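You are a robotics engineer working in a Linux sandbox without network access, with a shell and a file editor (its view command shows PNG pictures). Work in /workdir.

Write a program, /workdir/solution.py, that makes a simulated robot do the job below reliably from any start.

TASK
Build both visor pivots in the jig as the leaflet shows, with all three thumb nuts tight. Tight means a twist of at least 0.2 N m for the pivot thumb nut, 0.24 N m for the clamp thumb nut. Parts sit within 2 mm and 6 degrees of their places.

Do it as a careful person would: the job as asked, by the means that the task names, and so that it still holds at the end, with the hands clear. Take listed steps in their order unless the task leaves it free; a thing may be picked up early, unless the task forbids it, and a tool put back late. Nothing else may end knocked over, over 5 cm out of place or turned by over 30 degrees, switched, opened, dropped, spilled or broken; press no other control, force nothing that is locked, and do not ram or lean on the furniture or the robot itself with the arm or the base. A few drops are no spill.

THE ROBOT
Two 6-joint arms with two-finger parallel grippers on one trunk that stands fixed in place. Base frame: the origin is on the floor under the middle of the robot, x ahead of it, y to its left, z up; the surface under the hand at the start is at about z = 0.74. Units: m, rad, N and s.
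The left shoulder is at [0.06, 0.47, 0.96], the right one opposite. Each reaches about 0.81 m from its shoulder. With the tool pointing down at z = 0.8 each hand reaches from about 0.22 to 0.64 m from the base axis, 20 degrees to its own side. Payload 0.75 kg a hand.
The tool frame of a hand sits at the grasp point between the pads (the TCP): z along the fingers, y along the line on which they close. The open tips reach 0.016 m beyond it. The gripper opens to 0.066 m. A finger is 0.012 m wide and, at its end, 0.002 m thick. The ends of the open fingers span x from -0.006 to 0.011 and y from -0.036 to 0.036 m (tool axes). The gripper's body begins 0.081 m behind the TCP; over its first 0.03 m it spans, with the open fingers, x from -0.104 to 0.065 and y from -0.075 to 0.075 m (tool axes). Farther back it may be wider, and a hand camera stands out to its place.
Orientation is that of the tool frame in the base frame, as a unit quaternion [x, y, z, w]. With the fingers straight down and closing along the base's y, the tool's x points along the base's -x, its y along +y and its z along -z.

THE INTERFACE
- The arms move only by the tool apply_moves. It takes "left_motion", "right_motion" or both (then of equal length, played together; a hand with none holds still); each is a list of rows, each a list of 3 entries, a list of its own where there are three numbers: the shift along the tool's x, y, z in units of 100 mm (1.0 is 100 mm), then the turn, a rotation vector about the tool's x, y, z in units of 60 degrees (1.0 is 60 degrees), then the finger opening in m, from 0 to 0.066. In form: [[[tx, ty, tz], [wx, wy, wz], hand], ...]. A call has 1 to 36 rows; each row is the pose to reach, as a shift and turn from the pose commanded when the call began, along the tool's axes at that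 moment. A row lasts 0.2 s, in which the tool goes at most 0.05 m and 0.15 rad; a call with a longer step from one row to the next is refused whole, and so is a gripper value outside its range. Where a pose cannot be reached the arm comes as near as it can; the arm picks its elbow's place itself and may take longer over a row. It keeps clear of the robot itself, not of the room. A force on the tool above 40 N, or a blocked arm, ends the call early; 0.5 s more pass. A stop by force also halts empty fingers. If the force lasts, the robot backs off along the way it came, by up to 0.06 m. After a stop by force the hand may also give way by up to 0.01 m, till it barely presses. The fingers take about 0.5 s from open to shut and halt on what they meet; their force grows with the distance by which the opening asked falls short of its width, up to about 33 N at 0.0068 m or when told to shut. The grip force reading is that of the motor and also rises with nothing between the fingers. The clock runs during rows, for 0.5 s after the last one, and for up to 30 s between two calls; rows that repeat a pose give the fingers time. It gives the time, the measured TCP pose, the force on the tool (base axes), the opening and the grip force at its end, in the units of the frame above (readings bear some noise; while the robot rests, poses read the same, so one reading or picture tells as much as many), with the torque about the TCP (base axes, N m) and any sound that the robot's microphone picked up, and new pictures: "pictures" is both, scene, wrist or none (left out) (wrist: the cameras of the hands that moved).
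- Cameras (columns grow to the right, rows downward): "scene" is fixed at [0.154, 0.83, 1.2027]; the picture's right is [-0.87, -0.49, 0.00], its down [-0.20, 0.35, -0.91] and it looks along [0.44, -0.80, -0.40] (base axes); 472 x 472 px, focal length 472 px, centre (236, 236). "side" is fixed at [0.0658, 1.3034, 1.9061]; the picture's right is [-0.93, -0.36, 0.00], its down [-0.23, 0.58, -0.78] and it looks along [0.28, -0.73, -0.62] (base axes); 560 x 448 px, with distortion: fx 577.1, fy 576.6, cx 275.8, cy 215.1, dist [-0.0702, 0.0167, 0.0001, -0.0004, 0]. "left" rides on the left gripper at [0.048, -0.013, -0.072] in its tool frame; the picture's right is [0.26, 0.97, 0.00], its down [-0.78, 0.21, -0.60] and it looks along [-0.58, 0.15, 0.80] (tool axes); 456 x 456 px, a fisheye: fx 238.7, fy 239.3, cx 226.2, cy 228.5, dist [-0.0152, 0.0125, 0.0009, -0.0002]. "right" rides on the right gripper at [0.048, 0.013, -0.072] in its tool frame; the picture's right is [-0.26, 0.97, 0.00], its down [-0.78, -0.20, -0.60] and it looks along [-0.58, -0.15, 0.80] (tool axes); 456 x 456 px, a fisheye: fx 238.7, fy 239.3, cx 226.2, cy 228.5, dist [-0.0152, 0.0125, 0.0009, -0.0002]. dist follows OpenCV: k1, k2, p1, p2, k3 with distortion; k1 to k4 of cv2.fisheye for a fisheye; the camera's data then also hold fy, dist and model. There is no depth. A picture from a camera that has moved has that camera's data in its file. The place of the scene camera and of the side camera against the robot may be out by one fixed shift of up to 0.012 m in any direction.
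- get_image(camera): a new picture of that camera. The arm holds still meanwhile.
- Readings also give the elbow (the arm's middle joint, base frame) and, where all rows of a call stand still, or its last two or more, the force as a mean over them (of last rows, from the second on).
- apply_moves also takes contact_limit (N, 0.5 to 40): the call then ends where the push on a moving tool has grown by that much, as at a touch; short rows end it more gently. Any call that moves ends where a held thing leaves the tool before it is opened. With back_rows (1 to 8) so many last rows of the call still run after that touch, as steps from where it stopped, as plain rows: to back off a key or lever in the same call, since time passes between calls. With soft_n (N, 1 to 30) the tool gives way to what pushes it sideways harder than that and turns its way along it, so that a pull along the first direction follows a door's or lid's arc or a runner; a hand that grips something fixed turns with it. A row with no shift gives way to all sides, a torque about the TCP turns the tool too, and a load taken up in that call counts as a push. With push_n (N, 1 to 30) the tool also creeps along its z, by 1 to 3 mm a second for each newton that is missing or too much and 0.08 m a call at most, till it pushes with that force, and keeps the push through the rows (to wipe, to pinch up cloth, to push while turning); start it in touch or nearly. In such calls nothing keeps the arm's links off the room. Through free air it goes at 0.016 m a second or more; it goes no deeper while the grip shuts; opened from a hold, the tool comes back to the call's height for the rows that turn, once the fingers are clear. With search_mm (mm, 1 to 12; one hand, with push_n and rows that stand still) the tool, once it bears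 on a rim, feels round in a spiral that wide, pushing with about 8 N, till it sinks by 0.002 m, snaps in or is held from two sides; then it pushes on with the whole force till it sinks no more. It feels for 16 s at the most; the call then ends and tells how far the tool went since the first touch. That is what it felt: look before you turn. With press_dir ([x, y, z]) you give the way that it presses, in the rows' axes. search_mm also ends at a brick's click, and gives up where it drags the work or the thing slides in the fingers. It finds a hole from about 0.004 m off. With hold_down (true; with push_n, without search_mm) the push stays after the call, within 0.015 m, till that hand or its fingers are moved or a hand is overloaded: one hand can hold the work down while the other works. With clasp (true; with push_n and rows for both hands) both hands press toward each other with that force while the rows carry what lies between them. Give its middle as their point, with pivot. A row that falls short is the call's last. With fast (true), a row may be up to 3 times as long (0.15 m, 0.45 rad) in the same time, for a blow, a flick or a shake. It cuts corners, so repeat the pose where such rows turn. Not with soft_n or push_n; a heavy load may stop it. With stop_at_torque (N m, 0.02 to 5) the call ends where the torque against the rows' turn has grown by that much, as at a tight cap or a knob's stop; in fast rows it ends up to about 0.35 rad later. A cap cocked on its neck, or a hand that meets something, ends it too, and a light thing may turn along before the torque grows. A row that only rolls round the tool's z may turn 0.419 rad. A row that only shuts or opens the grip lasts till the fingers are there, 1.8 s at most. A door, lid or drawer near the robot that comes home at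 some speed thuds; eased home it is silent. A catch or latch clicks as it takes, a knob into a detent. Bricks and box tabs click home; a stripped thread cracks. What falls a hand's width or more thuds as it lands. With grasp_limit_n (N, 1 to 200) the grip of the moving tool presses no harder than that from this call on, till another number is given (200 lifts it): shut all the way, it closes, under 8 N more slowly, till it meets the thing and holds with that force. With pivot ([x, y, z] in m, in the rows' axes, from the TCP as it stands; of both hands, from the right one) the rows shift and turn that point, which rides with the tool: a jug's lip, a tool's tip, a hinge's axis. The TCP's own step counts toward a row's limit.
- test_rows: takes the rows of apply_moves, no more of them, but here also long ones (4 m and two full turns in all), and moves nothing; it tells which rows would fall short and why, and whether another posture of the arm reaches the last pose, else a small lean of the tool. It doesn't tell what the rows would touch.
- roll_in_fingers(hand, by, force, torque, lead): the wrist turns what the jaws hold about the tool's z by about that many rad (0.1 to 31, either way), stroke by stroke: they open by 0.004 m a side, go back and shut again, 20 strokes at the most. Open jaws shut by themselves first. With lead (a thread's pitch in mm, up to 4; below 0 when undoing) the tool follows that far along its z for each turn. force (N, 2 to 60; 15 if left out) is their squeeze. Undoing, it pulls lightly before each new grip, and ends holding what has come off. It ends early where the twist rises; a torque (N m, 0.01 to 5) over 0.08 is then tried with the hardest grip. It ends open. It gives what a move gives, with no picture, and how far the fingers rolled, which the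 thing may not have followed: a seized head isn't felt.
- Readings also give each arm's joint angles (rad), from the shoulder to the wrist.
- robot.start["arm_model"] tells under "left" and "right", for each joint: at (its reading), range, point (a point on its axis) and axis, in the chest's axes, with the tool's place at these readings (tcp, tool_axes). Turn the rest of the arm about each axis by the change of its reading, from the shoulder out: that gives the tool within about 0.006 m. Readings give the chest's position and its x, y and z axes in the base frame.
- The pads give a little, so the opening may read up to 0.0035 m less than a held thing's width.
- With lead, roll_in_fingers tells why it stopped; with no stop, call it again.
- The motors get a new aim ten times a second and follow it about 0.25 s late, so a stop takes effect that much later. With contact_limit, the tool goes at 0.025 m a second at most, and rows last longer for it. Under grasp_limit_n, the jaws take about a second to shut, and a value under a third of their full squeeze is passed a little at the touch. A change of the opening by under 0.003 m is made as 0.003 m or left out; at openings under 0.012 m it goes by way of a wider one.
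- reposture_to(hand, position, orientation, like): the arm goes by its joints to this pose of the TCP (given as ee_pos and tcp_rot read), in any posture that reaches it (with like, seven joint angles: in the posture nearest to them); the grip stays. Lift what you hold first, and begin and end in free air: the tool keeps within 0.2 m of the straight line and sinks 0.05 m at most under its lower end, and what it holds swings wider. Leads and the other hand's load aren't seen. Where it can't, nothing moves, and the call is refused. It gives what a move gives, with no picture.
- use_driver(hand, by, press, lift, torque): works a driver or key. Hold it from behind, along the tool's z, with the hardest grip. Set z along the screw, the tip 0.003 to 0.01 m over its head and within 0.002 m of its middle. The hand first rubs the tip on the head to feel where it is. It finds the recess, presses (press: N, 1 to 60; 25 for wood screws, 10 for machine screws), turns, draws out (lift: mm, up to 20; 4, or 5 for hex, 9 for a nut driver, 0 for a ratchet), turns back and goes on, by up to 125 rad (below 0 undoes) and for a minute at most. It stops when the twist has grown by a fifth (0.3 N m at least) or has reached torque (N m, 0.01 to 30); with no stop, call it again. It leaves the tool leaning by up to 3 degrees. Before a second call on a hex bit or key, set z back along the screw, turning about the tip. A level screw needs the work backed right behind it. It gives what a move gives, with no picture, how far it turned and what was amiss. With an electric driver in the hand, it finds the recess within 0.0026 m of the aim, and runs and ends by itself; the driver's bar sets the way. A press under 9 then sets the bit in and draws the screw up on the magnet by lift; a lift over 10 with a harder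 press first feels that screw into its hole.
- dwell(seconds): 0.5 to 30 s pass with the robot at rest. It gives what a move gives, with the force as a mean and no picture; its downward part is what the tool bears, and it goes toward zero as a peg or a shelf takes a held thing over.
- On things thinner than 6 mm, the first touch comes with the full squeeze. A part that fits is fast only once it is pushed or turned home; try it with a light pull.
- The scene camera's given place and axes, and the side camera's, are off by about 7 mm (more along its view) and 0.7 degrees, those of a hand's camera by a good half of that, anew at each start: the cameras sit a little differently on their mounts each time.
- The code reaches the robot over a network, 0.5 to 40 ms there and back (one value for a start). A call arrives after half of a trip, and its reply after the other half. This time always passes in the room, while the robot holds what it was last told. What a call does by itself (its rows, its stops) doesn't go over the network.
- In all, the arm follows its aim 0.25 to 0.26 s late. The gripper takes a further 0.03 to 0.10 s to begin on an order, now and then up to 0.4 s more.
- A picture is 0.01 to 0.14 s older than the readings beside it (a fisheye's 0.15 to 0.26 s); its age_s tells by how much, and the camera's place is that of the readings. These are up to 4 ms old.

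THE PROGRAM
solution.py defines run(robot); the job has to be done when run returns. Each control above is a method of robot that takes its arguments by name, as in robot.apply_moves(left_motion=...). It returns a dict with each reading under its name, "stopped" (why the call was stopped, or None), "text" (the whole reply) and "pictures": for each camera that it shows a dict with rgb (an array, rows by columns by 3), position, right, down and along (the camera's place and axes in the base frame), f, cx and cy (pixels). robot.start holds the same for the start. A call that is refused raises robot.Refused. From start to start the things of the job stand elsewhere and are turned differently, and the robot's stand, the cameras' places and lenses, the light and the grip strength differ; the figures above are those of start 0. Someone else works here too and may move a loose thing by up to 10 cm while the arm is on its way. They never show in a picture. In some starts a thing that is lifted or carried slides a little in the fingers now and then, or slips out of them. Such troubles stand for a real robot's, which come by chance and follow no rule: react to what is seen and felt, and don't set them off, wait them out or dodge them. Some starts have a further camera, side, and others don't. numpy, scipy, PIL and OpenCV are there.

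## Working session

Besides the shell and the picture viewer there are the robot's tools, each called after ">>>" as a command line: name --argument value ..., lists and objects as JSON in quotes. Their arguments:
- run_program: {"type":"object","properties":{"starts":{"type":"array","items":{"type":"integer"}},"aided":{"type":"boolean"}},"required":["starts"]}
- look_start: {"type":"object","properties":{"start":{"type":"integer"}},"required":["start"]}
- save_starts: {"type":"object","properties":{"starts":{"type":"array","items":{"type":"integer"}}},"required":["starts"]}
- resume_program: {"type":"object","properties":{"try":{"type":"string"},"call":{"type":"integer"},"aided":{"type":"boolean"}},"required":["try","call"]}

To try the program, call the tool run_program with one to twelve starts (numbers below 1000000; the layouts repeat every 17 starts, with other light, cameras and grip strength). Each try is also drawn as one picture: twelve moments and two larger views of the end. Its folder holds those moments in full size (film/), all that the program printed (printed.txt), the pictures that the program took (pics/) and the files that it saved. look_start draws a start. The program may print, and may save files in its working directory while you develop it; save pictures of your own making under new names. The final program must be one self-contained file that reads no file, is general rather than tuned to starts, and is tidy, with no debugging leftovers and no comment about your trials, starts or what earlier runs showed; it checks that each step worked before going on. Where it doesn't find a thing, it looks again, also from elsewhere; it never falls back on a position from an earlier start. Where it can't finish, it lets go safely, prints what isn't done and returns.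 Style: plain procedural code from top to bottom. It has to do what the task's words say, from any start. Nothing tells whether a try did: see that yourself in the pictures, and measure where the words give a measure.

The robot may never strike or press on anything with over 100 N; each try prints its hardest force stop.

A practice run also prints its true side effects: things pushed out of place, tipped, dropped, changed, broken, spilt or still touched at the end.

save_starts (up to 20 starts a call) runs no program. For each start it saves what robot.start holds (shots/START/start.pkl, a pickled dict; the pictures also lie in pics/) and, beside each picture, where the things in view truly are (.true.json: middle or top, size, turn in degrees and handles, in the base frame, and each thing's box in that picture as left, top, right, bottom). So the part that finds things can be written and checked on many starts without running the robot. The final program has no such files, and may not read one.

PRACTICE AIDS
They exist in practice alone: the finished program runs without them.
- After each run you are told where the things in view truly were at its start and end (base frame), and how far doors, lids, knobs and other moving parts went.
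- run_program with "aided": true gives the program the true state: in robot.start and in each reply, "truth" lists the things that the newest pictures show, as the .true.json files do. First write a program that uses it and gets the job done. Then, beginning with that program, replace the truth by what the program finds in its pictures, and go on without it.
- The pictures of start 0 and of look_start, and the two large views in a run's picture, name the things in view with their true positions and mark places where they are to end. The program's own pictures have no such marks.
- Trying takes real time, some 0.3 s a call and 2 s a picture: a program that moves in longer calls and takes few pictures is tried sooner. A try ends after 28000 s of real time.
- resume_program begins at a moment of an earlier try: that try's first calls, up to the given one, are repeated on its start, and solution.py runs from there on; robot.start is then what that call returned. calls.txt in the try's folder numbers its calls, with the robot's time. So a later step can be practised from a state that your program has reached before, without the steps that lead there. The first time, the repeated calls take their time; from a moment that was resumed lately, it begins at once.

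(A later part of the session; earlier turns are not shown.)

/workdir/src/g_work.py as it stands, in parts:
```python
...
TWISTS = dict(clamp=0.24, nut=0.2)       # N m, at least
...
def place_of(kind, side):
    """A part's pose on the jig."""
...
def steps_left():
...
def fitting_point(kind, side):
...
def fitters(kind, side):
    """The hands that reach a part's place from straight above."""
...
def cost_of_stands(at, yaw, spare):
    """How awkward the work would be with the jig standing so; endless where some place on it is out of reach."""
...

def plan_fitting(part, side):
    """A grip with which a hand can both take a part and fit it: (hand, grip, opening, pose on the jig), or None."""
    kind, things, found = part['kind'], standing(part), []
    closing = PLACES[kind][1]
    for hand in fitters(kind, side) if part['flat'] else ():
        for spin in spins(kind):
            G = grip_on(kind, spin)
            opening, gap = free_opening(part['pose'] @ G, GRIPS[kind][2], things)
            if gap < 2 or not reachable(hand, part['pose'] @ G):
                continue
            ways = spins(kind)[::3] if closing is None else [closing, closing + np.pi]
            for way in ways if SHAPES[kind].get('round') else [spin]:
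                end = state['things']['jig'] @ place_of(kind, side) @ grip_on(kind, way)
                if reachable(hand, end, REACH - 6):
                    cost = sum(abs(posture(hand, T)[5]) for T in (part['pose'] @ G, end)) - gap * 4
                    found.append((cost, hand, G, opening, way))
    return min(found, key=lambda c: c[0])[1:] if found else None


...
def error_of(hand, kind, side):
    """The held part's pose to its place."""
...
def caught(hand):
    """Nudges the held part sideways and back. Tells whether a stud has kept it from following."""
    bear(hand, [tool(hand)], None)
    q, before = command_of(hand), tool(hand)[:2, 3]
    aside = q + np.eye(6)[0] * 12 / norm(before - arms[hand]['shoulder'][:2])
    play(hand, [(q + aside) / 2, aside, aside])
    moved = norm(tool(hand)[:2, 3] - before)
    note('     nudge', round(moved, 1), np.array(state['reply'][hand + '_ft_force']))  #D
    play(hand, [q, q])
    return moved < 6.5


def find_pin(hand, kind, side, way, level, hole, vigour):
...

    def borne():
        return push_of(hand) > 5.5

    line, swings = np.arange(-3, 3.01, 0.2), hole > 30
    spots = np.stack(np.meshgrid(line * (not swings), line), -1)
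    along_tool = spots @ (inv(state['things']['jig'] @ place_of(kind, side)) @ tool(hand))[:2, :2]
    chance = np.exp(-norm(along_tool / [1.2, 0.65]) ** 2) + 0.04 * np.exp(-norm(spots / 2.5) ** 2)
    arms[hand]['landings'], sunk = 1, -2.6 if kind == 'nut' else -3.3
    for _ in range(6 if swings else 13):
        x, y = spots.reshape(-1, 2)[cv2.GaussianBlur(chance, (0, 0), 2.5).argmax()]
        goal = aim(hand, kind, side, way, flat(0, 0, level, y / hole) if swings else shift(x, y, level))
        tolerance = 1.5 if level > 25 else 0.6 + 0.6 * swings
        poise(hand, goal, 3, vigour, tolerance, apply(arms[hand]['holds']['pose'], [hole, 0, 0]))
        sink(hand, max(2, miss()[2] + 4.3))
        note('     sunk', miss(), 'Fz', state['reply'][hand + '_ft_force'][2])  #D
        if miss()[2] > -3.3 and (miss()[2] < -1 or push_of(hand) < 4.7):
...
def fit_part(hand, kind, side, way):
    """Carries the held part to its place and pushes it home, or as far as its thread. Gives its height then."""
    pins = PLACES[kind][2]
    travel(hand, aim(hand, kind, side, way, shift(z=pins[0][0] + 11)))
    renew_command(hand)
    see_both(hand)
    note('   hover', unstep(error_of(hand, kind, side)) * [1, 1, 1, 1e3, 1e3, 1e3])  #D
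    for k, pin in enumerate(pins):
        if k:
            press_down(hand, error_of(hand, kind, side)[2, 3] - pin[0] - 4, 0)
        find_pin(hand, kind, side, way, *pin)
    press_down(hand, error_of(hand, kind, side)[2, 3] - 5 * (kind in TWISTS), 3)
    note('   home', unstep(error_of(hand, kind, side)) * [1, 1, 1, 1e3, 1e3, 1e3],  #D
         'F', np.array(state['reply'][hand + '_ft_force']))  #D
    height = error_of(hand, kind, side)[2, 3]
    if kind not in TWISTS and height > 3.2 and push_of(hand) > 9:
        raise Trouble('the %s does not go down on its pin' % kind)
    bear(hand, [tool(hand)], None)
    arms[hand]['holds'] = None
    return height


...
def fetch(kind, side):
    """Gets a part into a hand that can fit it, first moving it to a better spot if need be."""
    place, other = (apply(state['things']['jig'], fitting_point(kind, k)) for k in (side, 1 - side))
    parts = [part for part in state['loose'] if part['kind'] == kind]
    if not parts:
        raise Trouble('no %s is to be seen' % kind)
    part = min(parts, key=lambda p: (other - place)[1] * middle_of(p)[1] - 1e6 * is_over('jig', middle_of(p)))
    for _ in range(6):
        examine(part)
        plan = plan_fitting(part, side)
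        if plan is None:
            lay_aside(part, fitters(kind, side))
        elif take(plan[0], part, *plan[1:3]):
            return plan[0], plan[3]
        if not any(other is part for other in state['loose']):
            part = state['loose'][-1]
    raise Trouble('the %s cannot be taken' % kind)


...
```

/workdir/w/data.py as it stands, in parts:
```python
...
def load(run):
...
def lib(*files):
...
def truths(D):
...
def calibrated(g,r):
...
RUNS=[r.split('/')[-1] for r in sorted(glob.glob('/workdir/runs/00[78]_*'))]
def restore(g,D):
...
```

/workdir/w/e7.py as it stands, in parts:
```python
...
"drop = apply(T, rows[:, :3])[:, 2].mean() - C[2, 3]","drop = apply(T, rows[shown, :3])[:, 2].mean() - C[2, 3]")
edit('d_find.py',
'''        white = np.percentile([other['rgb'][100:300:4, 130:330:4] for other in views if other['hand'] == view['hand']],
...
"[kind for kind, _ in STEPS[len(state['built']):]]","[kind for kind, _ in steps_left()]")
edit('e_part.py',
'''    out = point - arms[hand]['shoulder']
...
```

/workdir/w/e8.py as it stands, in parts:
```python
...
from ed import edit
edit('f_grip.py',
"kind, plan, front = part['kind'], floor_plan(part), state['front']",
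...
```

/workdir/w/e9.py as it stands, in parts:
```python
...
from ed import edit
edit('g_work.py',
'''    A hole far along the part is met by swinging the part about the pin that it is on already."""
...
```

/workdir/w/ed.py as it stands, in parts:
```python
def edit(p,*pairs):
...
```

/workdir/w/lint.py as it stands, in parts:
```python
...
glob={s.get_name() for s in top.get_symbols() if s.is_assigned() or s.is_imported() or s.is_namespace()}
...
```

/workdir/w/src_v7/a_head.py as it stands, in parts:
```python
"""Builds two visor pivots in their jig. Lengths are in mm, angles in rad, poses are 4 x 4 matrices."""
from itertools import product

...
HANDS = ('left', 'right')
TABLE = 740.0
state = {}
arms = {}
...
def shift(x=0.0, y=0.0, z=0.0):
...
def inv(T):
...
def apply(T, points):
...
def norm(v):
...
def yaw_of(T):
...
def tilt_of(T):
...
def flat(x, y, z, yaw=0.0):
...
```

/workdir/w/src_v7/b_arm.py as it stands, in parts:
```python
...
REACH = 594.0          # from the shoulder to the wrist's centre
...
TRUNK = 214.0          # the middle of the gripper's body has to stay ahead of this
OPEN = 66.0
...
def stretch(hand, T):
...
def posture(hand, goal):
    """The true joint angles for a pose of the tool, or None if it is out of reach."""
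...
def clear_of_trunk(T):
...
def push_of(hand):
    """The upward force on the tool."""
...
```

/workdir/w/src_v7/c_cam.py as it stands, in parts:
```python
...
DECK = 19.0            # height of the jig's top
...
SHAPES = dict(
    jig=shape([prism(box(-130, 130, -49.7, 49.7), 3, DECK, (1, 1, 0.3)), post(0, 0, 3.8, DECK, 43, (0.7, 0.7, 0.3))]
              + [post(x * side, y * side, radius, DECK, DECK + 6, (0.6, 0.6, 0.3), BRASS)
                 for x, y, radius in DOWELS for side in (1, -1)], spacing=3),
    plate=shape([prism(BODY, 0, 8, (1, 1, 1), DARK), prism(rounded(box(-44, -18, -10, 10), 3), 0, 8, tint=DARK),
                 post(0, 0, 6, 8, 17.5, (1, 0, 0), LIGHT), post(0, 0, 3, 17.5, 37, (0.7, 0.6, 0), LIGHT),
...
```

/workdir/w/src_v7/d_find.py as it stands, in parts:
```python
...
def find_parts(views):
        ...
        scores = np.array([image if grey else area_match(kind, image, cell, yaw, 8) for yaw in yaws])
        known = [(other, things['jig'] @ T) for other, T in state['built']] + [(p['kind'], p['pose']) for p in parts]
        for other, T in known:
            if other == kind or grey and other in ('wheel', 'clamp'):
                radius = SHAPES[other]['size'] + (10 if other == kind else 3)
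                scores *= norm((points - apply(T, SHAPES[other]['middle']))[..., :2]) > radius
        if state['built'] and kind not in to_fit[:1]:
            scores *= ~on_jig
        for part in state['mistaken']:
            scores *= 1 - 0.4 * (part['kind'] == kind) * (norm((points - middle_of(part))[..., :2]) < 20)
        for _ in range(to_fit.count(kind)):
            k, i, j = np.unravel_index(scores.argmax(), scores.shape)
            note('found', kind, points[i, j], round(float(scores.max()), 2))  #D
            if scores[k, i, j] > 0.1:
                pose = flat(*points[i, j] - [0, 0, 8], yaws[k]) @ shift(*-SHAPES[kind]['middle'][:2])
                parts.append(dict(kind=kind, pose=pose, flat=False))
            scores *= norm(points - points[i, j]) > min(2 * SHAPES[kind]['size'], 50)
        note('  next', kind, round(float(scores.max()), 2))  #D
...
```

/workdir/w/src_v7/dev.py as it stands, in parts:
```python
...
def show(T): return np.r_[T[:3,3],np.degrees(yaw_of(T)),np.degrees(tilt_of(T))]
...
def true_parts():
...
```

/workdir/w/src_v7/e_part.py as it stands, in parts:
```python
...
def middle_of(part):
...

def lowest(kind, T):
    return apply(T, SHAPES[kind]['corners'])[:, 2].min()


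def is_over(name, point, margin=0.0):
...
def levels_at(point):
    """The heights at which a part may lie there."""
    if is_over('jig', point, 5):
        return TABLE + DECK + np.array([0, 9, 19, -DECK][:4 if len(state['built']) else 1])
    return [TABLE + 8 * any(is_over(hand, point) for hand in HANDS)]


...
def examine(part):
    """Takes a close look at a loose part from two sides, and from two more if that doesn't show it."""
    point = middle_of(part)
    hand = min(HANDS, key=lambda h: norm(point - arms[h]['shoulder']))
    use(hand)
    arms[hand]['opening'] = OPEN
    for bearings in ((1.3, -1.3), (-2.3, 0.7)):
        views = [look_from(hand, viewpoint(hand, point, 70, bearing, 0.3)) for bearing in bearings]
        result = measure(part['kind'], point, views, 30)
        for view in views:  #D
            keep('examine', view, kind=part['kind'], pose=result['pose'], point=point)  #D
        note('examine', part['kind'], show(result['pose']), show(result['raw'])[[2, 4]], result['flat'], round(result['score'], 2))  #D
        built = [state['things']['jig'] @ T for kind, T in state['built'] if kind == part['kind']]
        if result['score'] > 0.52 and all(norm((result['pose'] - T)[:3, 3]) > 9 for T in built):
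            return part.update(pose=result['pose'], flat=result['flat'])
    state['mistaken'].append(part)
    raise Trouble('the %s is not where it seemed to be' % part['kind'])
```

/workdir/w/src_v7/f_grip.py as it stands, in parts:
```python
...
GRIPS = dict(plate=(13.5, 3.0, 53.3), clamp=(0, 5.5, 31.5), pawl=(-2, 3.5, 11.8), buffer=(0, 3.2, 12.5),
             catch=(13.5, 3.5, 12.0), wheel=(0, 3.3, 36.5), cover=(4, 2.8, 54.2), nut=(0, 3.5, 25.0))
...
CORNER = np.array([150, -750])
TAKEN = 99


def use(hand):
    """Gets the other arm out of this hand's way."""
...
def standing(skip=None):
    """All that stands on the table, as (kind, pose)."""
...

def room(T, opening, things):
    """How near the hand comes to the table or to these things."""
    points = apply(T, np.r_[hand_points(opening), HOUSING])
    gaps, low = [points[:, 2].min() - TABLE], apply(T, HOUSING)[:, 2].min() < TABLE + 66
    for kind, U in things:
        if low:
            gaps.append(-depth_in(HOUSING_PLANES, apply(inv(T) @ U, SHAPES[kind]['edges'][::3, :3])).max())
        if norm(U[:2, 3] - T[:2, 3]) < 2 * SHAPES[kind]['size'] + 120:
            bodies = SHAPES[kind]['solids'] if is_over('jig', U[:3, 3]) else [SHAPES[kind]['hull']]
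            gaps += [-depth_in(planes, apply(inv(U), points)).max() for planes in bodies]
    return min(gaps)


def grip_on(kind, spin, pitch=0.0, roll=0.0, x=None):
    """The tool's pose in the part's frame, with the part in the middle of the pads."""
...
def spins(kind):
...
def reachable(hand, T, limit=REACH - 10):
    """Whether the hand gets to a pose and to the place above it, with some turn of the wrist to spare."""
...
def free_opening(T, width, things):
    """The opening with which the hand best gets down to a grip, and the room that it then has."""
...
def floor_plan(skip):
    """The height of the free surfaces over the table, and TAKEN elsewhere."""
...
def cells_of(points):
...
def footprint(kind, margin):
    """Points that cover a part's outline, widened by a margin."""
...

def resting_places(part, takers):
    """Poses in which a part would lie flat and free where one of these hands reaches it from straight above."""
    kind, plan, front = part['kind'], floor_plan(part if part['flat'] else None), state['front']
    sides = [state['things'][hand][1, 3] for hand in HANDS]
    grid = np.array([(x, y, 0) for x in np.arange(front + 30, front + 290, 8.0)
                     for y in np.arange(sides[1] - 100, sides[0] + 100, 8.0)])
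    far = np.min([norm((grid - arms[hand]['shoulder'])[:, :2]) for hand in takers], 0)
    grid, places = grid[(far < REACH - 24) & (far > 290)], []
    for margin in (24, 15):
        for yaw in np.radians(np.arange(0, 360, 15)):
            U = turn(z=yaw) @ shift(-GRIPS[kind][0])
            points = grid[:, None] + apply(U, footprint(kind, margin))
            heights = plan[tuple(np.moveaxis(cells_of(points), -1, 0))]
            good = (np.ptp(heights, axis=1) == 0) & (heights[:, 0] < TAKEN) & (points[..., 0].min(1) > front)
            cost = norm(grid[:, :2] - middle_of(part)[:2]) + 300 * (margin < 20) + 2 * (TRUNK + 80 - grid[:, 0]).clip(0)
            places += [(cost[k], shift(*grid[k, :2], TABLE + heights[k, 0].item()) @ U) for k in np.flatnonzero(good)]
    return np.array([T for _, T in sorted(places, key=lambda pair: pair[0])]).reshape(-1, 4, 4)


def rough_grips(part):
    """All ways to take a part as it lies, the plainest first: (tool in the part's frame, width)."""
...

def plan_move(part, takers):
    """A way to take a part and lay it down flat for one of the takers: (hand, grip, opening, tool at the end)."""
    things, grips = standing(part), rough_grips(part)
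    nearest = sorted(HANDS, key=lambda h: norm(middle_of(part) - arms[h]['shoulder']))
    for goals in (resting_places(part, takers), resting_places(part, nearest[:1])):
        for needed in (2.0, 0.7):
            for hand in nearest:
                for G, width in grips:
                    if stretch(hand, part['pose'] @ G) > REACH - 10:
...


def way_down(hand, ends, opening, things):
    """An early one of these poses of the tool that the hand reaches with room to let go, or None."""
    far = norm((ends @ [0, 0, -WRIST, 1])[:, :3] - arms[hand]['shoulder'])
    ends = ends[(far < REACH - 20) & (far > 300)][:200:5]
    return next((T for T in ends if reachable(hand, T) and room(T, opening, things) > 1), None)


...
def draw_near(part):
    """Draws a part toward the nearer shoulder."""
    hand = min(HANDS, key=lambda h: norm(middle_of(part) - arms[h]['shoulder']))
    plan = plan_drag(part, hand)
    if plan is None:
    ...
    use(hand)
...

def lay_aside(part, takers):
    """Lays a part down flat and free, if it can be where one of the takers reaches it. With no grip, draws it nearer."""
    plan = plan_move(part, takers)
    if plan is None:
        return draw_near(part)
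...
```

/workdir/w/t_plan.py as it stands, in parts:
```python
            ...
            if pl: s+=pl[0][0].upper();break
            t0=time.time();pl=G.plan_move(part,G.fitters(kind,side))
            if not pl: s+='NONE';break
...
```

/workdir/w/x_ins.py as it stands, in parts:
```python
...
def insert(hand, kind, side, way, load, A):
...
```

```bash
cd /workdir; export OMP_NUM_THREADS=1 OPENBLAS_NUM_THREADS=1; python - <<'E'
import sys;sys.path.insert(0,'w')
from ed import edit
edit('e_part.py',
"""def lowest(kind, T):""","""def nearer_hand(point):
    return min(HANDS, key=lambda hand: norm(point - arms[hand]['shoulder']))


def lowest(kind, T):""",
"""        return TABLE + DECK + np.array([0, 9, 19, -DECK][:4 if len(state['built']) else 1])
""","""        return TABLE + DECK + np.array([0, 9, 19 + 7 * (len(state['built']) > 11), -DECK] if state['built'] else [0])
""",
"""    hand = min(HANDS, key=lambda h: norm(point - arms[h]['shoulder']))
    use(hand)
    arms[hand]['opening'] = OPEN
    for bearings""","""    hand = nearer_hand(point)
    use(hand)
    arms[hand]['opening'] = OPEN
    for bearings""")
edit('f_grip.py',
'''def resting_places(part, takers):
    """Poses in which a part would lie flat and free where one of these hands reaches it from straight above."""
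''','''def distance_to(hands, points):
    """How far points are from the nearest of these hands' shoulders, as seen from above."""
    return np.min([norm((points - arms[hand]['shoulder'])[..., :2]) for hand in hands], 0)


def resting_places(part, takers, reach=EASY_REACH):
    """Poses in which a part would lie flat and free within reach of one of these hands, the best first."""
''',
"""    far = np.min([norm((grid - arms[hand]['shoulder'])[:, :2]) for hand in takers], 0)
    grid, places = grid[(far < REACH - 24) & (far > 290)], []
    for margin in (24, 15):
""","""    grid, places = grid[(distance_to(takers, grid) < reach) & (distance_to(takers, grid) > 290)], []
    cost = norm(grid[:, :2] - middle_of(part)[:2]) + 2 * (TRUNK + 80 - grid[:, 0]).clip(0) \\
        + 8 * (distance_to(takers, grid) - EASY_REACH).clip(0)
    for margin, toll in ((24, 0), (15, 300), (9, 900)):
""",
"""            cost = norm(grid[:, :2] - middle_of(part)[:2]) + 300 * (margin < 20) + 2 * (TRUNK + 80 - grid[:, 0]).clip(0)
            places += [(cost[k], shift(*grid[k, :2], TABLE + heights[k, 0].item()) @ U) for k in np.flatnonzero(good)]
""","""            places += [(cost[k] + toll, shift(*grid[k, :2], TABLE + heights[k, 0].item()) @ U)
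                       for k in np.flatnonzero(good)]
""",
'''    """A way to take a part and lay it down flat for one of the takers: (hand, grip, opening, tool at the end)."""
    things, grips = standing(part), rough_grips(part)
    nearest = sorted(HANDS, key=lambda h: norm(middle_of(part) - arms[h]['shoulder']))
    for goals in (resting_places(part, takers), resting_places(part, nearest[:1])):
        for needed in (2.0, 0.7):
''','''    """A way to take a part and lay it down flat: for one of the takers, else nearer to them, else anywhere.
    Gives (hand, grip, opening, tool at the end), or None."""
    things, grips = standing(part), rough_grips(part)
    nearest = sorted(HANDS, key=lambda h: norm(middle_of(part) - arms[h]['shoulder']))
    nearer = min(distance_to(takers, middle_of(part)) - 30, REACH + 90)
    for hands, reach in ((takers, EASY_REACH), (takers, nearer), (nearest[:1], EASY_REACH)):
        goals = resting_places(part, hands, reach)
        for needed in (2.0, 0.7) if len(goals) else ():
''',
"""    hand = min(HANDS, key=lambda h: norm(middle_of(part) - arms[h]['shoulder']))
    plan = plan_drag""","""    hand = nearer_hand(middle_of(part))
    plan = plan_drag""",
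"""TAKEN = 99
""","""TAKEN = 99
EASY_REACH = REACH - 24        # so far from the shoulder a hand takes a part from straight above
""")
edit('g_work.py',
"""    part = min(parts, key=lambda p: (other - place)[1] * middle_of(p)[1] - 1e6 * is_over('jig', middle_of(p)))
    for _ in range(6):
""","""    part = min(parts, key=lambda p: (not is_over('jig', middle_of(p)), nearer_hand(middle_of(p)) not in takers,
                                     (other - place)[1] * middle_of(p)[1]))
    for _ in range(7):
""",
"""    parts = [part for part in state['loose'] if part['kind'] == kind]
    if not parts:
""","""    parts, takers = [part for part in state['loose'] if part['kind'] == kind], fitters(kind, side)
    if not parts:
""",
"""        if plan is None:
            lay_aside(part, fitters(kind, side))
""","""        if plan is None:
            lay_aside(part, takers)
""",
"""np.eye(6)[0] * 12 / norm(before""","""np.eye(6)[0] * 8 / norm(before""",
"""    return moved < 6.5""","""    return moved < 3.5""",
"""1, -2.6 if kind == 'nut' else -3.3""","""1, -2.2 if kind == 'nut' else -3.3""",
"""    height = error_of(hand, kind, side)[2, 3]
    if kind not in TWISTS and height > 3.2 and push_of(hand) > 9:
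""","""    *aside, height = error_of(hand, kind, side)[:3, 3]
    if norm(aside) > 3.2 or (height > pins[0][0] - 1.7 if kind in TWISTS else height > 3.2 and push_of(hand) > 9):
""")
edit('d_find.py',
"""        for part in state['mistaken']:
""","""        if kind in to_fit[:1]:      # a part that is seen nowhere else may have come off its pin
            own_place = apply(things['jig'], fitting_point(*steps_left()[0]))
            scores = np.maximum(scores, (0.8 if grey else 0.35) * (norm((points - own_place)[..., :2]) < 2))
        for part in state['mistaken']:
""")
E
python build.py dev; python w/lint.py
cat > w/t_hand.py <<'E'
"""random stands of the jig: can every part be brought to a fitter?"""
import sys,time;sys.path.insert(0,'w')
from data import *
import os;os.chdir('/tmp')
g=lib(*sorted(glob.glob(os.environ.get('SRC','/workdir/src')+'/[a-z]_*.py')),'/workdir/src/dev.py');G=type('G',(),g);g['note']=lambda *a:None
rng=np.random.default_rng(int(sys.argv[1]))
lev=lambda x:740+8*any(G.is_over(h,x) for h in G.HANDS)
def sim(th):
    o=[]
    for kind,side in G.STEPS:
        place=G.apply(th['jig'],G.fitting_point(kind,side));other=G.apply(th['jig'],G.fitting_point(kind,1-side));tk=G.fitters(kind,side)
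        part=min((p for p in G.state['loose'] if p['kind']==kind),key=lambda p:(G.nearer_hand(G.middle_of(p)) not in tk,(other-place)[1]*G.middle_of(p)[1]));s=kind[:3]+':'
        for k in range(5):
            pl=G.plan_fitting(part,side)
            if pl: s+=pl[0][0].upper();break
            t0=time.time();pl=G.plan_move(part,tk)
            if not pl: s+='NONE';break
            s+=pl[0][0]+'%d'%np.degrees(G.tilt_of(pl[1]@G.DOWN))+('(%ds)'%(time.time()-t0) if time.time()-t0>5 else '');T=pl[3]@G.inv(pl[1]);part['pose']=G.flat(*T[:2,3],lev(T[:3,3]),G.yaw_of(T))
        else: s+='STUCK'
        o.append(s);G.state['loose']=[p for p in G.state['loose'] if p is not part];G.state['built'].append((kind,G.place_of(kind,side)))
    return [s for s in o if len(s)>8]
if len(sys.argv)>2:
    D=load('032_start86');restore(g,D);a,s=pickle.loads(D['snaps'][111]);G.state.update(s)
    for p in G.state['loose']: p['flat']=True;p['pose'][2,3]=748
    print(sim(G.state['things']));sys.exit()
for r in RUNS:
    D,th=calibrated(g,r);G.state.update(things=th,built=[]);G.TRUTH.clear()
    for t in truths(D):G.TRUTH[t['name'],round(t['centre'][1],2)]=t
    G.state['loose']=G.true_parts()
    for p in G.state['loose']:
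        c=G.apply(p['pose'],G.SHAPES[p['kind']]['corners'])
        if max(lev(x) for x in c)>741: p['pose'][2,3]=748
    plan=G.floor_plan('jig');mid=(th['left']+th['right'])[1,3]/2
    for k in range(3000):
        x,y,yaw=rng.uniform(330,480),mid+rng.uniform(-90,90),G.yaw_of(th['jig'])+rng.uniform(-.7,.7)
        T=G.flat(x,y,740,yaw)
        c=G.cost_of_stands(np.array([x+1j*y]),np.array([yaw]),np.zeros(1))[0]
        if c<np.inf and c>=50 and plan[tuple(G.cells_of(G.apply(T,G.footprint('jig',2))).T)].max()==0: break
    else: print(r,'no stand');continue
    th['jig']=T
    print('%2d'%(int(r.split('start')[1])%17),G.show(T)[[0,1,3]].round(),c,*sim(th),flush=True)
E
python w/t_hand.py 0 x; (timeout 500 python w/t_hand.py 1 > /tmp/h1.txt 2>&1 &) ; timeout 500 python w/t_hand.py 2; sleep 5; cat /tmp/h1.txt
```

```text
2256 lines
unused: ['BRASS', 'time', 'true_parts']
long lines [2221, 2236, 2238, 2241, 2245, 2253, 2256]
[]
 0 [400. -41. 134.] 52.10964751006077
 1 [428. -91. 134.] 125.0
 2 [365.  79.   1.] 195.7786004887363 paw:r0r0R
 3 [384. 104.  13.] 200.0
008_start21 no stand
 5 [379. -96. 135.] 100.0 cov:l0l0l0l0l0STUCK
 7 [389. 132. 170.] 200.0
 8 [400.   7.  59.] 50.572442345459876
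 9 [416. 108.  19.] 200.0
10 [ 396.  217. -180.] 200.0
12 [ 389. -106.  147.] 150.0 pla:l0l0l0l0l0STUCK
13 [376. 125. 119.] 200.0 paw:l0l0l0l0l0STUCK
14 [393. 163.  92.] 200.0
15 [395. 116.  -1.] 200.0
 0 [411. -62. 147.] 122.21293256156218
 1 [ 380. -105.  148.] 150.0 pla:l0l0l0l0l0STUCK
 2 [397. 214.  -6.] 200.0
 3 [425. 119.  23.] 200.0
008_start21 no stand
 5 [401. -68. 130.] 75.0
 7 [366. 145. 165.] 245.42998168154713
 8 [345. -16.  85.] 55.76777632517451
 9 [379. 109.  66.] 125.0
10 [ 423.  176. -146.] 200.0
12 [ 387. -126.  145.] 175.0
13 [ 407.  151. -171.] 200.0
14 [389. 188. 101.] 200.0
15 [388. 129.   8.] 200.0
```

```bash
cd /workdir; export OMP_NUM_THREADS=1 OPENBLAS_NUM_THREADS=1; python - <<'E'
s=open('w/t_hand.py').read()
s=s.replace("        else: s+='STUCK'\n","""        else:
            s+='STUCK'
            if os.environ.get('V'):
                print(kind,side,tk,G.show(part['pose']),'far',G.distance_to(tk,G.middle_of(part)),len(G.resting_places(part,tk)),len(G.resting_places(part,tk,G.REACH+90)))
                for hand in tk:
                    for spin in G.spins(kind)[:2]:
                        Gp=G.grip_on(kind,spin);end=th['jig']@G.place_of(kind,side)@Gp
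                        print('  ',hand,spin,G.free_opening(part['pose']@Gp,G.GRIPS[kind][2],G.standing(part)),G.reachable(hand,part['pose']@Gp),G.reachable(hand,end,G.REACH-6),round(G.stretch(hand,end)),G.clear_of_trunk(end),G.posture(hand,end))
""")
s=s.replace("    th['jig']=T\n","    th['jig']=T\n    if os.environ.get('V') and str(int(r.split('start')[1])%17) not in os.environ['V'].split(): continue\n")
open('w/t_hand.py','w').write(s)
E
V="5 12 13" python w/t_hand.py 2; V="1" python w/t_hand.py 1
```

```text
008_start21 no stand
cover 0 ['right'] [280.5  51.2 740.   30.    0. ] far 580.1865459607725 10021 19782
   right 0.0 (66.0, np.float64(-2.5399999999999636)) True True 501 True [ 1.   0.7  1.4 -0.   1.  -1.4]
   right 3.141592653589793 (64.2, np.float64(1.0614536179220977)) True True 499 True [1.  0.7 1.4 0.  1.  1.8]
 5 [379. -96. 135.] 100.0 cov:l0l0l0l0l0STUCK
plate 1 ['right'] [320.5  43.7 740.  180.    0. ] far 572.3021428934027 85 10962
   right 0.0 (60.3, np.float64(0.9053029443809351)) True True 508 True [0.7 0.8 1.4 0.  1.  1.3]
   right 3.141592653589793 (60.3, np.float64(-0.23270180066268153)) True True 505 True [ 0.7  0.8  1.4 -0.   1.  -1.9]
12 [ 389. -106.  147.] 150.0 pla:l0l0l0l0l0STUCK
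pawl 1 ['left'] [398.6 477.1 748.  165.    0. ] far 351.43404572508376 39773 49472
   left 0.0 (25.8, 2.5) False True 572 True [ 0.8  1.   0.9 -0.   1.3 -0.2]
   left 3.141592653589793 (25.8, 2.5) True False 564 True [0.8 1.  0.9 0.  1.2 2.9]
13 [376. 125. 119.] 200.0 paw:l0l0l0l0l0STUCK
plate 1 ['right'] [311.8  41.7 740.  -30.    0. ] far 569.779611399995 1004 13232
   right 0.0 (60.3, 1.0) True True 503 True [0.7 0.8 1.4 0.  1.  1.3]
   right 3.141592653589793 (60.3, 1.0) True True 500 True [ 0.7  0.7  1.4 -0.   1.  -1.9]
 1 [ 380. -105.  148.] 150.0 pla:l0l0l0l0l0STUCK
008_start21 no stand
```

```bash
cd /workdir; export OMP_NUM_THREADS=1 OPENBLAS_NUM_THREADS=1; python - <<'E'
import sys;sys.path.insert(0,'w')
from ed import edit
edit('a_head.py',"from itertools import product","from functools import lru_cache\nfrom itertools import product")
edit('f_grip.py',
'''def plan_move(part, takers):
    """A way to take a part and lay it down flat: for one of the takers, else nearer to them, else anywhere.
    Gives (hand, grip, opening, tool at the end), or None."""
    things, grips = standing(part), rough_grips(part)
''','''def plan_move(part, side):
    """A way to take a part and lay it down flat: where a hand can take it for fitting, else nearer to that hand,
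    else anywhere. Gives (hand, grip, opening, tool at the end), or None."""
    things, grips, takers = standing(part), rough_grips(part), fitters(part['kind'], side)
''',
'''    for hands, reach in ((takers, EASY_REACH), (takers, nearer), (nearest[:1], EASY_REACH)):
        goals = resting_places(part, hands, reach)
''','''    for choice, (hands, reach) in enumerate(((takers, EASY_REACH), (takers, nearer), (nearest[:1], EASY_REACH))):
        goals = resting_places(part, hands, reach)
        suits = lru_cache(None)(lambda k: choice > 0 or plan_fitting(part, side, goals[k]) is not None)
''',
"""opening, things)
                    if end is not None:""","""opening, things, suits)
                    if end is not None:""",
'''def way_down(hand, ends, opening, things):
''','''def way_down(hand, ends, opening, things, suits=lambda k: True):
''',
'''    ends = ends[(far < REACH - 20) & (far > 300)][:200:5]
    return next((T for T in ends if reachable(hand, T) and room(T, opening, things) > 1), None)
''','''    early = np.flatnonzero((far < REACH - 20) & (far > 300))[:40]
    return next((ends[k] for k in early if suits(k) and reachable(hand, ends[k]) and room(ends[k], opening, things) > 1), None)
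'''.replace("    return next((ends[k] for k in early if suits(k) and reachable(hand, ends[k]) and room(ends[k], opening, things) > 1), None)\n",
"""    good = (k for k in early if suits(k) and reachable(hand, ends[k]) and room(ends[k], opening, things) > 1)
    return next((ends[k] for k in good), None)
"""),
"""key=lambda pair: pair[0])]).reshape(-1, 4, 4)""","""key=lambda pair: pair[0])[::5]]).reshape(-1, 4, 4)""",
'''def lay_aside(part, takers):
    """Lays a part down flat and free, if it can be where one of the takers reaches it. With no grip, draws it nearer."""
    plan = plan_move(part, takers)
''','''def lay_aside(part, side):
    """Lays a part down flat and free, on its way to this side of the jig. With no grip on it, draws it nearer."""
    plan = plan_move(part, side)
''')
edit('g_work.py',
'''def plan_fitting(part, side):
    """A grip with which a hand can both take a part and fit it: (hand, grip, opening, pose on the jig), or None."""
''','''def plan_fitting(part, side, pose):
    """A grip with which a hand can both take a part that lies flat at this pose and fit it.
    Gives (hand, grip, opening, the grip's direction on the jig), or None."""
''',
"""    for hand in fitters(kind, side) if part['flat'] else ():
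        for spin in spins(kind):
            G = grip_on(kind, spin)
            opening, gap = free_opening(part['pose'] @ G, GRIPS[kind][2], things)
            if gap < 2 or not reachable(hand, part['pose'] @ G):
""","""    for hand in fitters(kind, side):
        for spin in spins(kind):
            G = grip_on(kind, spin)
            opening, gap = free_opening(pose @ G, GRIPS[kind][2], things)
            if gap < 2 or not reachable(hand, pose @ G):
""",
"""for T in (part['pose'] @ G, end)) - gap * 4""","""for T in (pose @ G, end)) - gap * 4""",
"""        plan = plan_fitting(part, side)
        if plan is None:
            lay_aside(part, takers)
""","""        plan = plan_fitting(part, side, part['pose']) if part['flat'] else None
        if plan is None:
            lay_aside(part, side)
""",
"""            lay_aside(part, fitters(kind, side))
""","""            lay_aside(part, side)
""")
for f in ('w/t_hand.py','w/t_plan.py'):
    s=open(f).read()
    s=s.replace("G.plan_fitting(part,side)","G.plan_fitting(part,side,part['pose'])").replace("G.plan_move(part,tk)","G.plan_move(part,side)").replace("G.plan_move(part,G.fitters(kind,side))","G.plan_move(part,side)")
    open(f,'w').write(s)
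E
python build.py dev; python w/lint.py; python w/t_hand.py 0 x; (timeout 500 python w/t_hand.py 1 > /tmp/h1.txt 2>&1 &) ; time timeout 500 python w/t_hand.py 2; sleep 10; cat /tmp/h1.txt
```

```text
2260 lines
unused: ['BRASS', 'time', 'true_parts']
long lines [2225, 2240, 2242, 2245, 2249, 2257, 2260]
[]
 0 [400. -41. 134.] 52.10964751006077
 1 [428. -91. 134.] 125.0
 2 [365.  79.   1.] 195.7786004887363
 3 [384. 104.  13.] 200.0
008_start21 no stand
 5 [379. -96. 135.] 100.0
 7 [389. 132. 170.] 200.0
 8 [400.   7.  59.] 50.572442345459876
 9 [416. 108.  19.] 200.0
10 [ 396.  217. -180.] 200.0
12 [ 389. -106.  147.] 150.0 pla:l0(7s)r3R
13 [376. 125. 119.] 200.0
14 [393. 163.  92.] 200.0
15 [395. 116.  -1.] 200.0
 0 [411. -62. 147.] 122.21293256156218
 1 [ 380. -105.  148.] 150.0 pla:l0r3R
 2 [397. 214.  -6.] 200.0
 3 [425. 119.  23.] 200.0
008_start21 no stand
 5 [401. -68. 130.] 75.0
 7 [366. 145. 165.] 245.42998168154713
 8 [345. -16.  85.] 55.76777632517451
 9 [379. 109.  66.] 125.0
10 [ 423.  176. -146.] 200.0
12 [ 387. -126.  145.] 175.0
13 [ 407.  151. -171.] 200.0
14 [389. 188. 101.] 200.0
15 [388. 129.   8.] 200.0
real	2m30.121s
user	2m27.640s
sys	0m0.270s
```

```bash
cd /workdir; export OMP_NUM_THREADS=1 OPENBLAS_NUM_THREADS=1; cat w/t_pawl.py; ls runs | tail -60 | tr '\n' ' '; head -c 600 runs/032_start82/printed.txt; tail -3 runs/032_start82/calls.txt; ls runs/032_start82/film runs/032_start82/pics | head -30
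```

```text
import sys,re,glob,pickle,numpy as np
for r in sorted(glob.glob('/workdir/runs/%s_*'%sys.argv[1])):
    D=pickle.load(open(r+'/log.pkl','rb'));steps=[(int(m[1]),m[2]+m[3]) for m in re.finditer(r"\[(\d+) \d+s\] ===== \('(\w+)', (\d)",open(r+'/dbg.txt').read())]
    last={};out={0:[],1:[]};y0=None
    for e in D['log']:
        L=e['truth'] or [];J=[t for t in L if t['name']=='pivot jig']
        if not J: continue
        J=J[0];a=np.radians(J['yaw']);R=np.array([[np.cos(a),np.sin(a)],[-np.sin(a),np.cos(a)]])
        for t in L:
            if t['name']=='pawl':
                p=R@(np.array(t['centre'][:2])-J['centre'][:2])*1e3
                if abs(abs(p[0])-88)<4 and abs(abs(p[1])-16)<12 and t['centre'][2]<0.773:
                    s=int(p[0]<0);y=(t['yaw']-J['yaw']-180*s+180)%360-180
                    st=[n for c,n in steps if c<e['call']][-1]
                    if last.get(s)!=y: out[s].append('%s/%s%d:%+d'%(st,e['tag'][:2],e['call'],y));last[s]=y
    print(r[-11:]);[print('   ',' '.join(o)) for o in out.values()]
017_start40 018_start41 018_start42 018_start43 018_start44 018_start45 018_start48 018_start50 018_start51 018_start52 018_start54 018_start55 018_start57 019_start55 020_start55 021_start48 022_start48 023_start48 024_start48 025_start48 026_start48 027_start48 028_start60 028_start61 028_start62 028_start63 028_start64 028_start65 028_start66 028_start68 028_start70 028_start72 028_start73 028_start75 029_start63 030_start63 031_start67 031_start69 031_start71 031_start74 031_start76 031_start78 031_start79 031_start81 031_start85 031_start89 031_start90 031_start92 032_start109 032_start77 032_start80 032_start82 032_start83 032_start84 032_start86 032_start87 032_start88 032_start91 032_start93 032_start98 Mishap: the plate slipped out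 of the fingers
Mishap: the plate slipped out of the fingers
Mishap: the wheel has tipped in the fingers
Both pivots are built and all three nuts are tight.
1866 3582.2 s apply_moves
1867 3583.8 s apply_moves
1868 3585.7 s apply_moves
runs/032_start82/film:
00_0s.png
01_85s.png
02_167s.png
03_345s.png
04_660s.png
05_905s.png
06_1234s.png
07_1518s.png
08_2077s.png
09_2828s.png
10_3142s.png
11_3586s.png

runs/032_start82/pics:
000_left.json
000_left.png
000_right.json
000_right.png
000_scene.json
000_scene.png
000_side.json
000_side.png
004_left.json
004_left.png
006_left.json
006_left.png
007_left.json
007_left.png
008_left.json
```

```bash
cd /workdir; export OMP_NUM_THREADS=1 OPENBLAS_NUM_THREADS=1; python w/t_pawl.py 031 | sed 's#/[a-z][a-z][0-9]*##g' | cut -c1-330; for s in 77 80 82 83 84 87 88 91 93 98 109; do echo -n "$s: "; grep "placed pawl\|=====" runs/032_start$s/dbg.txt | python -c "
import sys,re
o=[]
for l in sys.stdin:
    m=re.search(r\"===== \('(\w+)', (\d)\",l)
    if m: cur=m[1][:3]+m[2]
    m=re.search(r'placed pawl \[(.*?)\]',l)
    if m: o.append('%s:%+.1f'%(cur,(float(m[1].split()[5])-30)*.0573))
print(*o)"; done
```

```text
031_start67
    pawl1:-1 pawl0:-2 buffer1:+2 wheel1:+0 cover1:-1 cover1:+0 cover1:-2 nut0:-1 nut0:-2
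    pawl0:-2 catch0:-1 nut0:-2
031_start69
    pawl0:-2 wheel1:-1 cover0:+1 cover0:+2 nut0:+4
    pawl1:-1 buffer1:+6 wheel1:+0
031_start71
    pawl0:+2 buffer0:-2 buffer0:-1 buffer1:+0 buffer1:+1 buffer1:+3 buffer1:+5 buffer1:+6 buffer1:+7 catch0:+3 wheel0:+0 wheel1:+1 cover1:+2 cover1:+3 cover0:-4 nut0:-3 nut0:-2 nut0:-1
    pawl1:-1 buffer1:-2 catch1:-1 catch1:+2 wheel1:-3 nut1:-4
031_start74
    pawl1:-2
    pawl0:-3 wheel0:-1 wheel1:+4 wheel1:+5 cover0:-4 nut0:-3
031_start76
    pawl1:-2 buffer1:-1
    pawl0:-1 buffer0:-2 buffer0:-3 buffer0:-2 buffer0:-3 buffer0:+3 wheel0:+1 wheel0:+0 cover0:-2 cover0:-1 cover0:+0 cover0:-1 cover0:+0
031_start78
    pawl0:-2
    pawl1:-2 buffer1:-3 nut1:-2 nut1:-1 nut1:+0
031_start79
    pawl1:-2 buffer1:+5 wheel1:-1
    pawl0:-2 nut0:-1
031_start81
    pawl0:-2
    pawl1:-3
031_start85
    pawl1:-3 buffer1:-2 catch1:-1 nut1:-2 nut1:-1
    pawl0:-1 nut1:-2 nut1:-1
031_start89
    pawl1:-2 nut1:-1
    pawl0:-3 cover0:-2 nut0:-1
031_start90
    pawl1:-2 buffer0:-1 buffer0:+0 buffer1:-4 cover1:-3 cover0:-1 nut1:+0
    pawl0:-3 catch1:-2 wheel0:-1 cover0:+0 nut0:+1
031_start92
    pawl0:-2 buffer0:-6
    pawl1:-2 pawl0:+2 pawl0:+5 pawl0:+7 pawl0:+9 pawl0:+11 buffer0:+12 buffer0:+13 buffer0:+14 buffer0:+15
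77: paw1:-1.5 paw0:-2.8 buf0:-2.8 buf1:-1.2 whe0:-2.5 whe1:-1.5 cov1:-1.4 cov0:-2.7
80: paw1:-1.9 paw0:-1.3 buf0:-1.4 buf1:-2.3 whe0:-1.6 whe1:-2.4 cov1:-2.3 cov1:-2.1 cov0:-1.7
82: paw1:-2.1 paw0:-2.4 buf0:-2.5 buf1:-1.1 whe0:+3.8 whe0:-1.6 whe1:+0.7 whe1:+1.5 whe1:-0.4 cov1:+0.6 cov0:-1.1
83: paw1:-1.7 paw0:-2.4 buf0:-2.3 buf1:+0.3 whe0:-2.5 whe1:+3.8 whe1:-2.7 cov1:-2.0 cov0:-2.3
84: paw1:-1.5 paw0:-1.9 buf0:-2.1 buf1:-1.4 whe0:-1.6 whe1:+1.6 whe1:-0.6 cov1:-0.3 cov0:-1.9
87: paw1:+0.3 paw1:-1.1 paw0:-1.6 buf0:-1.7 buf1:-0.4 whe0:+1.5 whe0:-0.7 whe1:-0.9 cov1:-1.1 cov0:-1.0
88: paw1:-0.4 paw0:-2.0 buf0:-2.0 buf1:-0.0 whe0:-2.3 whe0:-2.6 whe1:-1.3 cov1:-1.5 cov0:-2.2
91: paw1:-1.4 paw0:-2.3 buf0:-2.4 buf1:-1.7 whe0:-2.5 whe1:-1.7 cov1:-1.2 cov0:-2.3
93: paw1:-2.3 paw0:-1.1 buf0:-1.6 buf1:-2.0 whe0:-1.4 whe1:-2.2 cov1:-1.8 cov0:-1.8
98: paw1:-1.3 paw0:-1.4 buf0:-1.4 buf1:-1.4 buf1:-1.3 whe0:-1.5 whe1:-1.6 cov1:-1.3 cov0:-1.4
109: paw1:-1.3 paw0:-1.7 buf0:-2.2 buf1:-1.3 whe0:-1.5 whe1:-0.6 cov1:-0.9 cov0:+2.7 cov0:-0.1
```

```bash
cd /workdir; for s in 77 80 82 83 84 87 88 91 93 98 109; do grep -B2 -A4 "swept" runs/032_start$s/dbg.txt | grep "sunk\|swept\|peck" | sed 's/  */ /g' | cut -c1-130 | sed "s/^/$s /"; done; python - <<'E'
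import re,glob,collections,numpy as np
C=collections.defaultdict(list)
for f in sorted(glob.glob('/workdir/runs/032_*/dbg.txt')):
    n=collections.Counter()
    for l in open(f):
        m=re.search(r"===== \('(\w+)'",l)
        if m: cur=m[1];n=collections.Counter()
        m=re.search(r'peck (\S+)',l)
        if m: n[m[1]]+=1
        if ' home ' in l or 'MISHAP' in l:
            for k,v in n.items(): C[cur,k].append(v)
            n=collections.Counter()
for k,v in C.items(): print(k,sorted(v))
E
```

```text
77 [792 1561s] sunk [ 0.7 0.2 -1.5] Fz 2.4
77 [794 1566s] swept [ 0.4 0.6 -4.4] Fz 1.5
77 [795 1567s] peck 6.0 [-0. 0.] [ 0.5 0.6 -4.3] [ 0.4 -5.4 -0.6] F [-2.6 2.9 0.5] [ 0.1 6.3 7. -0.1 -4.2 0.5]
80 [746 1403s] sunk [-0.6 -0.5 -0.9] Fz 2.8
80 [748 1407s] swept [-0.4 -0.4 -4.6] Fz 3.5
80 [749 1408s] peck 6.0 [-0. 0.] [-0.3 -0.7 -1.2] [ 6.8 -51.4 -1.4] F [-4.3 -4. 2.4] [ 0.4 5.7 7. 0.7 -2.6 0.4]
80 [752 1417s] sunk [ 4.5 3.6 12.4] Fz 22.3
80 [753 1420s] swept [ 5. 3.6 12.2] Fz 22.6
80 [754 1421s] peck 6.0 [-0. 0.2] [4. 3.8 6.5] [ 5.8 113. 11.2] F [-0.9 -1.4 24.4] [ 0.5 -6.3 5.9 1.7 -1.7 -0.7]
80 [757 1429s] sunk [ 3.7 3.8 11.2] Fz 23.9
80 [758 1432s] swept [5. 4.2 9.8] Fz 22.3
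80 [850 1627s] sunk [ 0.5 0.5 -0.8] Fz 4.8
80 [851 1630s] swept [ 0.6 0.4 -2.9] Fz 1.1
80 [852 1631s] peck 6.0 [-0. 0.] [ 0.4 -0. -1.5] [ 4. -24.2 -6.7] F [-3.4 -2.7 1.2] [ 1.1 5.1 2. 0.4 1.7 -0.5]
91 [802 1575s] sunk [ 1.3 0.4 -1.7] Fz 2.8
91 [804 1580s] swept [ 1.1 -0. -4.8] Fz 3.5
91 [805 1581s] peck 6.0 [-0. 0.] [ 1. 0. -4.4] [-0. -5.2 -9.3] F [-4.1 4.8 4.1] [ 0.5 6. 3.8 0. -0.2 1.6]
93 [527 1058s] sunk [ 0.5 -0.5 -1.8] Fz 3.8
93 [529 1062s] swept [ 0.1 -0.2 -4.3] Fz 6.0
93 [530 1063s] peck 6.0 [-0. 0.4] [ 0.3 -0. 0.4] [ -1.2 -79. 13.7] F [-3.5 -3.9 5.2] [ 0.7 5.2 4.8 0.5 1.1 -0.1]
('plate', '6.0') [1, 1, 1, 1, 1, 1, 1, 1, 1, 1, 1, 1, 2, 2, 2, 2, 2, 2, 3, 3, 4, 5]
('clamp', '15.5') [1, 1, 1, 1, 1, 1, 1, 1, 3, 3, 3]
('pawl', '8.0') [1, 1, 1, 1, 1, 1, 1, 1, 1, 1, 1, 1, 1, 1, 1, 1, 1, 1, 2, 2, 2, 2]
('buffer', '8.0') [1, 1, 1, 1, 1, 1, 1, 1, 1, 1, 1, 1, 1, 1, 1, 1, 1, 1, 2, 2, 2, 5]
('catch', '8.0') [1, 1, 1, 1, 1, 1, 1, 1, 1, 1, 1, 1, 1, 1, 1, 1, 2, 2, 2, 3, 3, 5]
('wheel', '29.0') [1, 1, 1, 1, 1, 1, 1, 1, 1, 1, 1, 1, 1, 1, 1, 1, 1, 1, 1, 1, 1, 1, 1]
('wheel', '9.5') [1, 1, 1, 1, 1, 1, 1, 1, 1, 1, 1, 1, 1, 1, 1, 2, 2, 2, 3, 3, 4, 8, 10]
('cover', '19.0') [1, 1, 1, 1, 1, 1, 1, 1, 1, 1, 1, 1, 1, 1, 1, 1, 1, 1, 1, 1, 1, 2, 2]
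('cover', '6.0') [1, 1, 1, 1, 1, 1, 1, 1, 1, 1, 1, 1, 1, 1, 1, 1, 1, 1, 1, 1, 2, 3, 3]
('nut', '11.0') [1, 1, 1, 1, 1, 1, 1, 1, 1, 1, 1, 1, 1, 1, 1, 1, 1, 1, 1, 2, 3, 3, 13]
```

```bash
cd /workdir; export OMP_NUM_THREADS=1 OPENBLAS_NUM_THREADS=1; python w/dbg.py 032_start82 1375 1439 'found|next|risen|poise|twist' | cut -c1-150; for s in 77 80 83 84 87 88 91 93 98 109; do n=$(grep -c "peck 9.5" runs/032_start$s/dbg.txt); echo -n "$s:$n "; done
```

```text
1378 2678s examine wheel [384.2 4.5 740 0 0] [739.6 1.6] True 0.69
1381 take left wheel [0.3 -0.2 0 0 0 0] 0.63
1382 arrive [-0.2 -1.4 2] Fz 5.6
1383 again [-0.2 -1.3 2] Fz -4.5
1384 again [-1.9 0.8 -3.2] Fz -3.8
1385 again [-1 1.1 -1.1] Fz -4.4
1390 hover [-2.1 1.8 37.8 3.6 4.2 -3.4] {i[-0.2 0.2 0.1 | -0 -2 -0] .45} {i[-0.3 -0.1 0.4 | -2 5 -0] .49} {w[-0.9 0.1 1.8 | 3 2 5] .74}
1392 sunk [-1.7 -1.3 -4.9] Fz 3.2
1393 p29.0 aim[0 0] miss[-3.2 -1.2 -5.6] tilt[-11 2] Fz2.2 {i .6} {w .72}
1397 sunk [0.9 0.5 2.6] Fz 9.8
1398 p9.5 aim[0 0] miss[0.6 0.2 2.9] tilt[2 -3] Fz8.9 {i .56} {w .69}
1401 sunk [-0.2 0.1 2] Fz 11.3
1402 p9.5 aim[-0.4 0] miss[0 0.3 2] tilt[-8 7] Fz13.1 {i .57} {w .69}
1406 sunk [-0.6 0 1.7] Fz 8.2
1407 p9.5 aim[-0.8 -0.2] miss[-0.7 -0.2 1.4] tilt[4 6] Fz8.3 {i .55} {w .7}
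1410 sunk [1.6 -0.1 2.7] Fz 9.4
1411 p9.5 aim[0.8 -0.4] miss[1.5 0 2.7] tilt[0 -9] Fz9.7 {i[-0.3 0.1 0.2 | -3 -4 0] .51} {w .7}
1414 sunk [-0.7 -0.1 0.9] Fz 8.1
1415 p9.5 aim[-1.2 0.2] miss[-1.2 -0.2 1.2] tilt[-5 47] Fz8.8 {i[-0.3 0 0.3 | -3 50 -0] .55} {w .71}
1417 sunk [1.8 0 3] Fz 10.2
1418 p9.5 aim[0.4 -0.6] miss[1.4 -0.1 3.1] tilt[1 9] Fz11.6 {i .55} {w .66}
1422 sunk [1.2 -0.3 2.8] Fz 9.8
1423 p9.5 aim[0.2 -0.6] miss[1 -0.1 2.8] tilt[-0 32] Fz9.2 {i[-0.4 0 0 | -1 37 -0] .58} {w .67}
1427 sunk [1 -0.5 2.9] Fz 9.7
1428 p9.5 aim[0 -0.8] miss[1.1 -0.5 3.2] tilt[3 26] Fz9.2 {i[-0.2 0.1 0.4 | 2 31 -0] .54} {w .66}
1432 sunk [1.6 0.6 3.1] Fz 12.0
1433 p9.5 aim[-0.8 0.6] miss[1.1 0.6 3.2] tilt[-1 21] Fz11.5 {i[-0.3 0 0.3 | -1 28 0] .54} {w .68}
1435 sunk [0.9 0.7 3.2] Fz 11.1
1436 p9.5 aim[-0.8 0.6] miss[1 0.5 3.6] tilt[4 34] Fz11.9 {i[-0.2 0 0.2 | 1 39 -0] .56} {w .66}
1438 sunk [1.1 0.9 3.3] Fz 11.9
1439 2792s MISHAP the wheel has tipped in the fingers {i[-0.2 -0.1 0 | 3 52 -0] .59} {w .69}
77:2 80:3 83:2 84:5 87:2 88:4 91:2 93:2 98:2 109:10 
```

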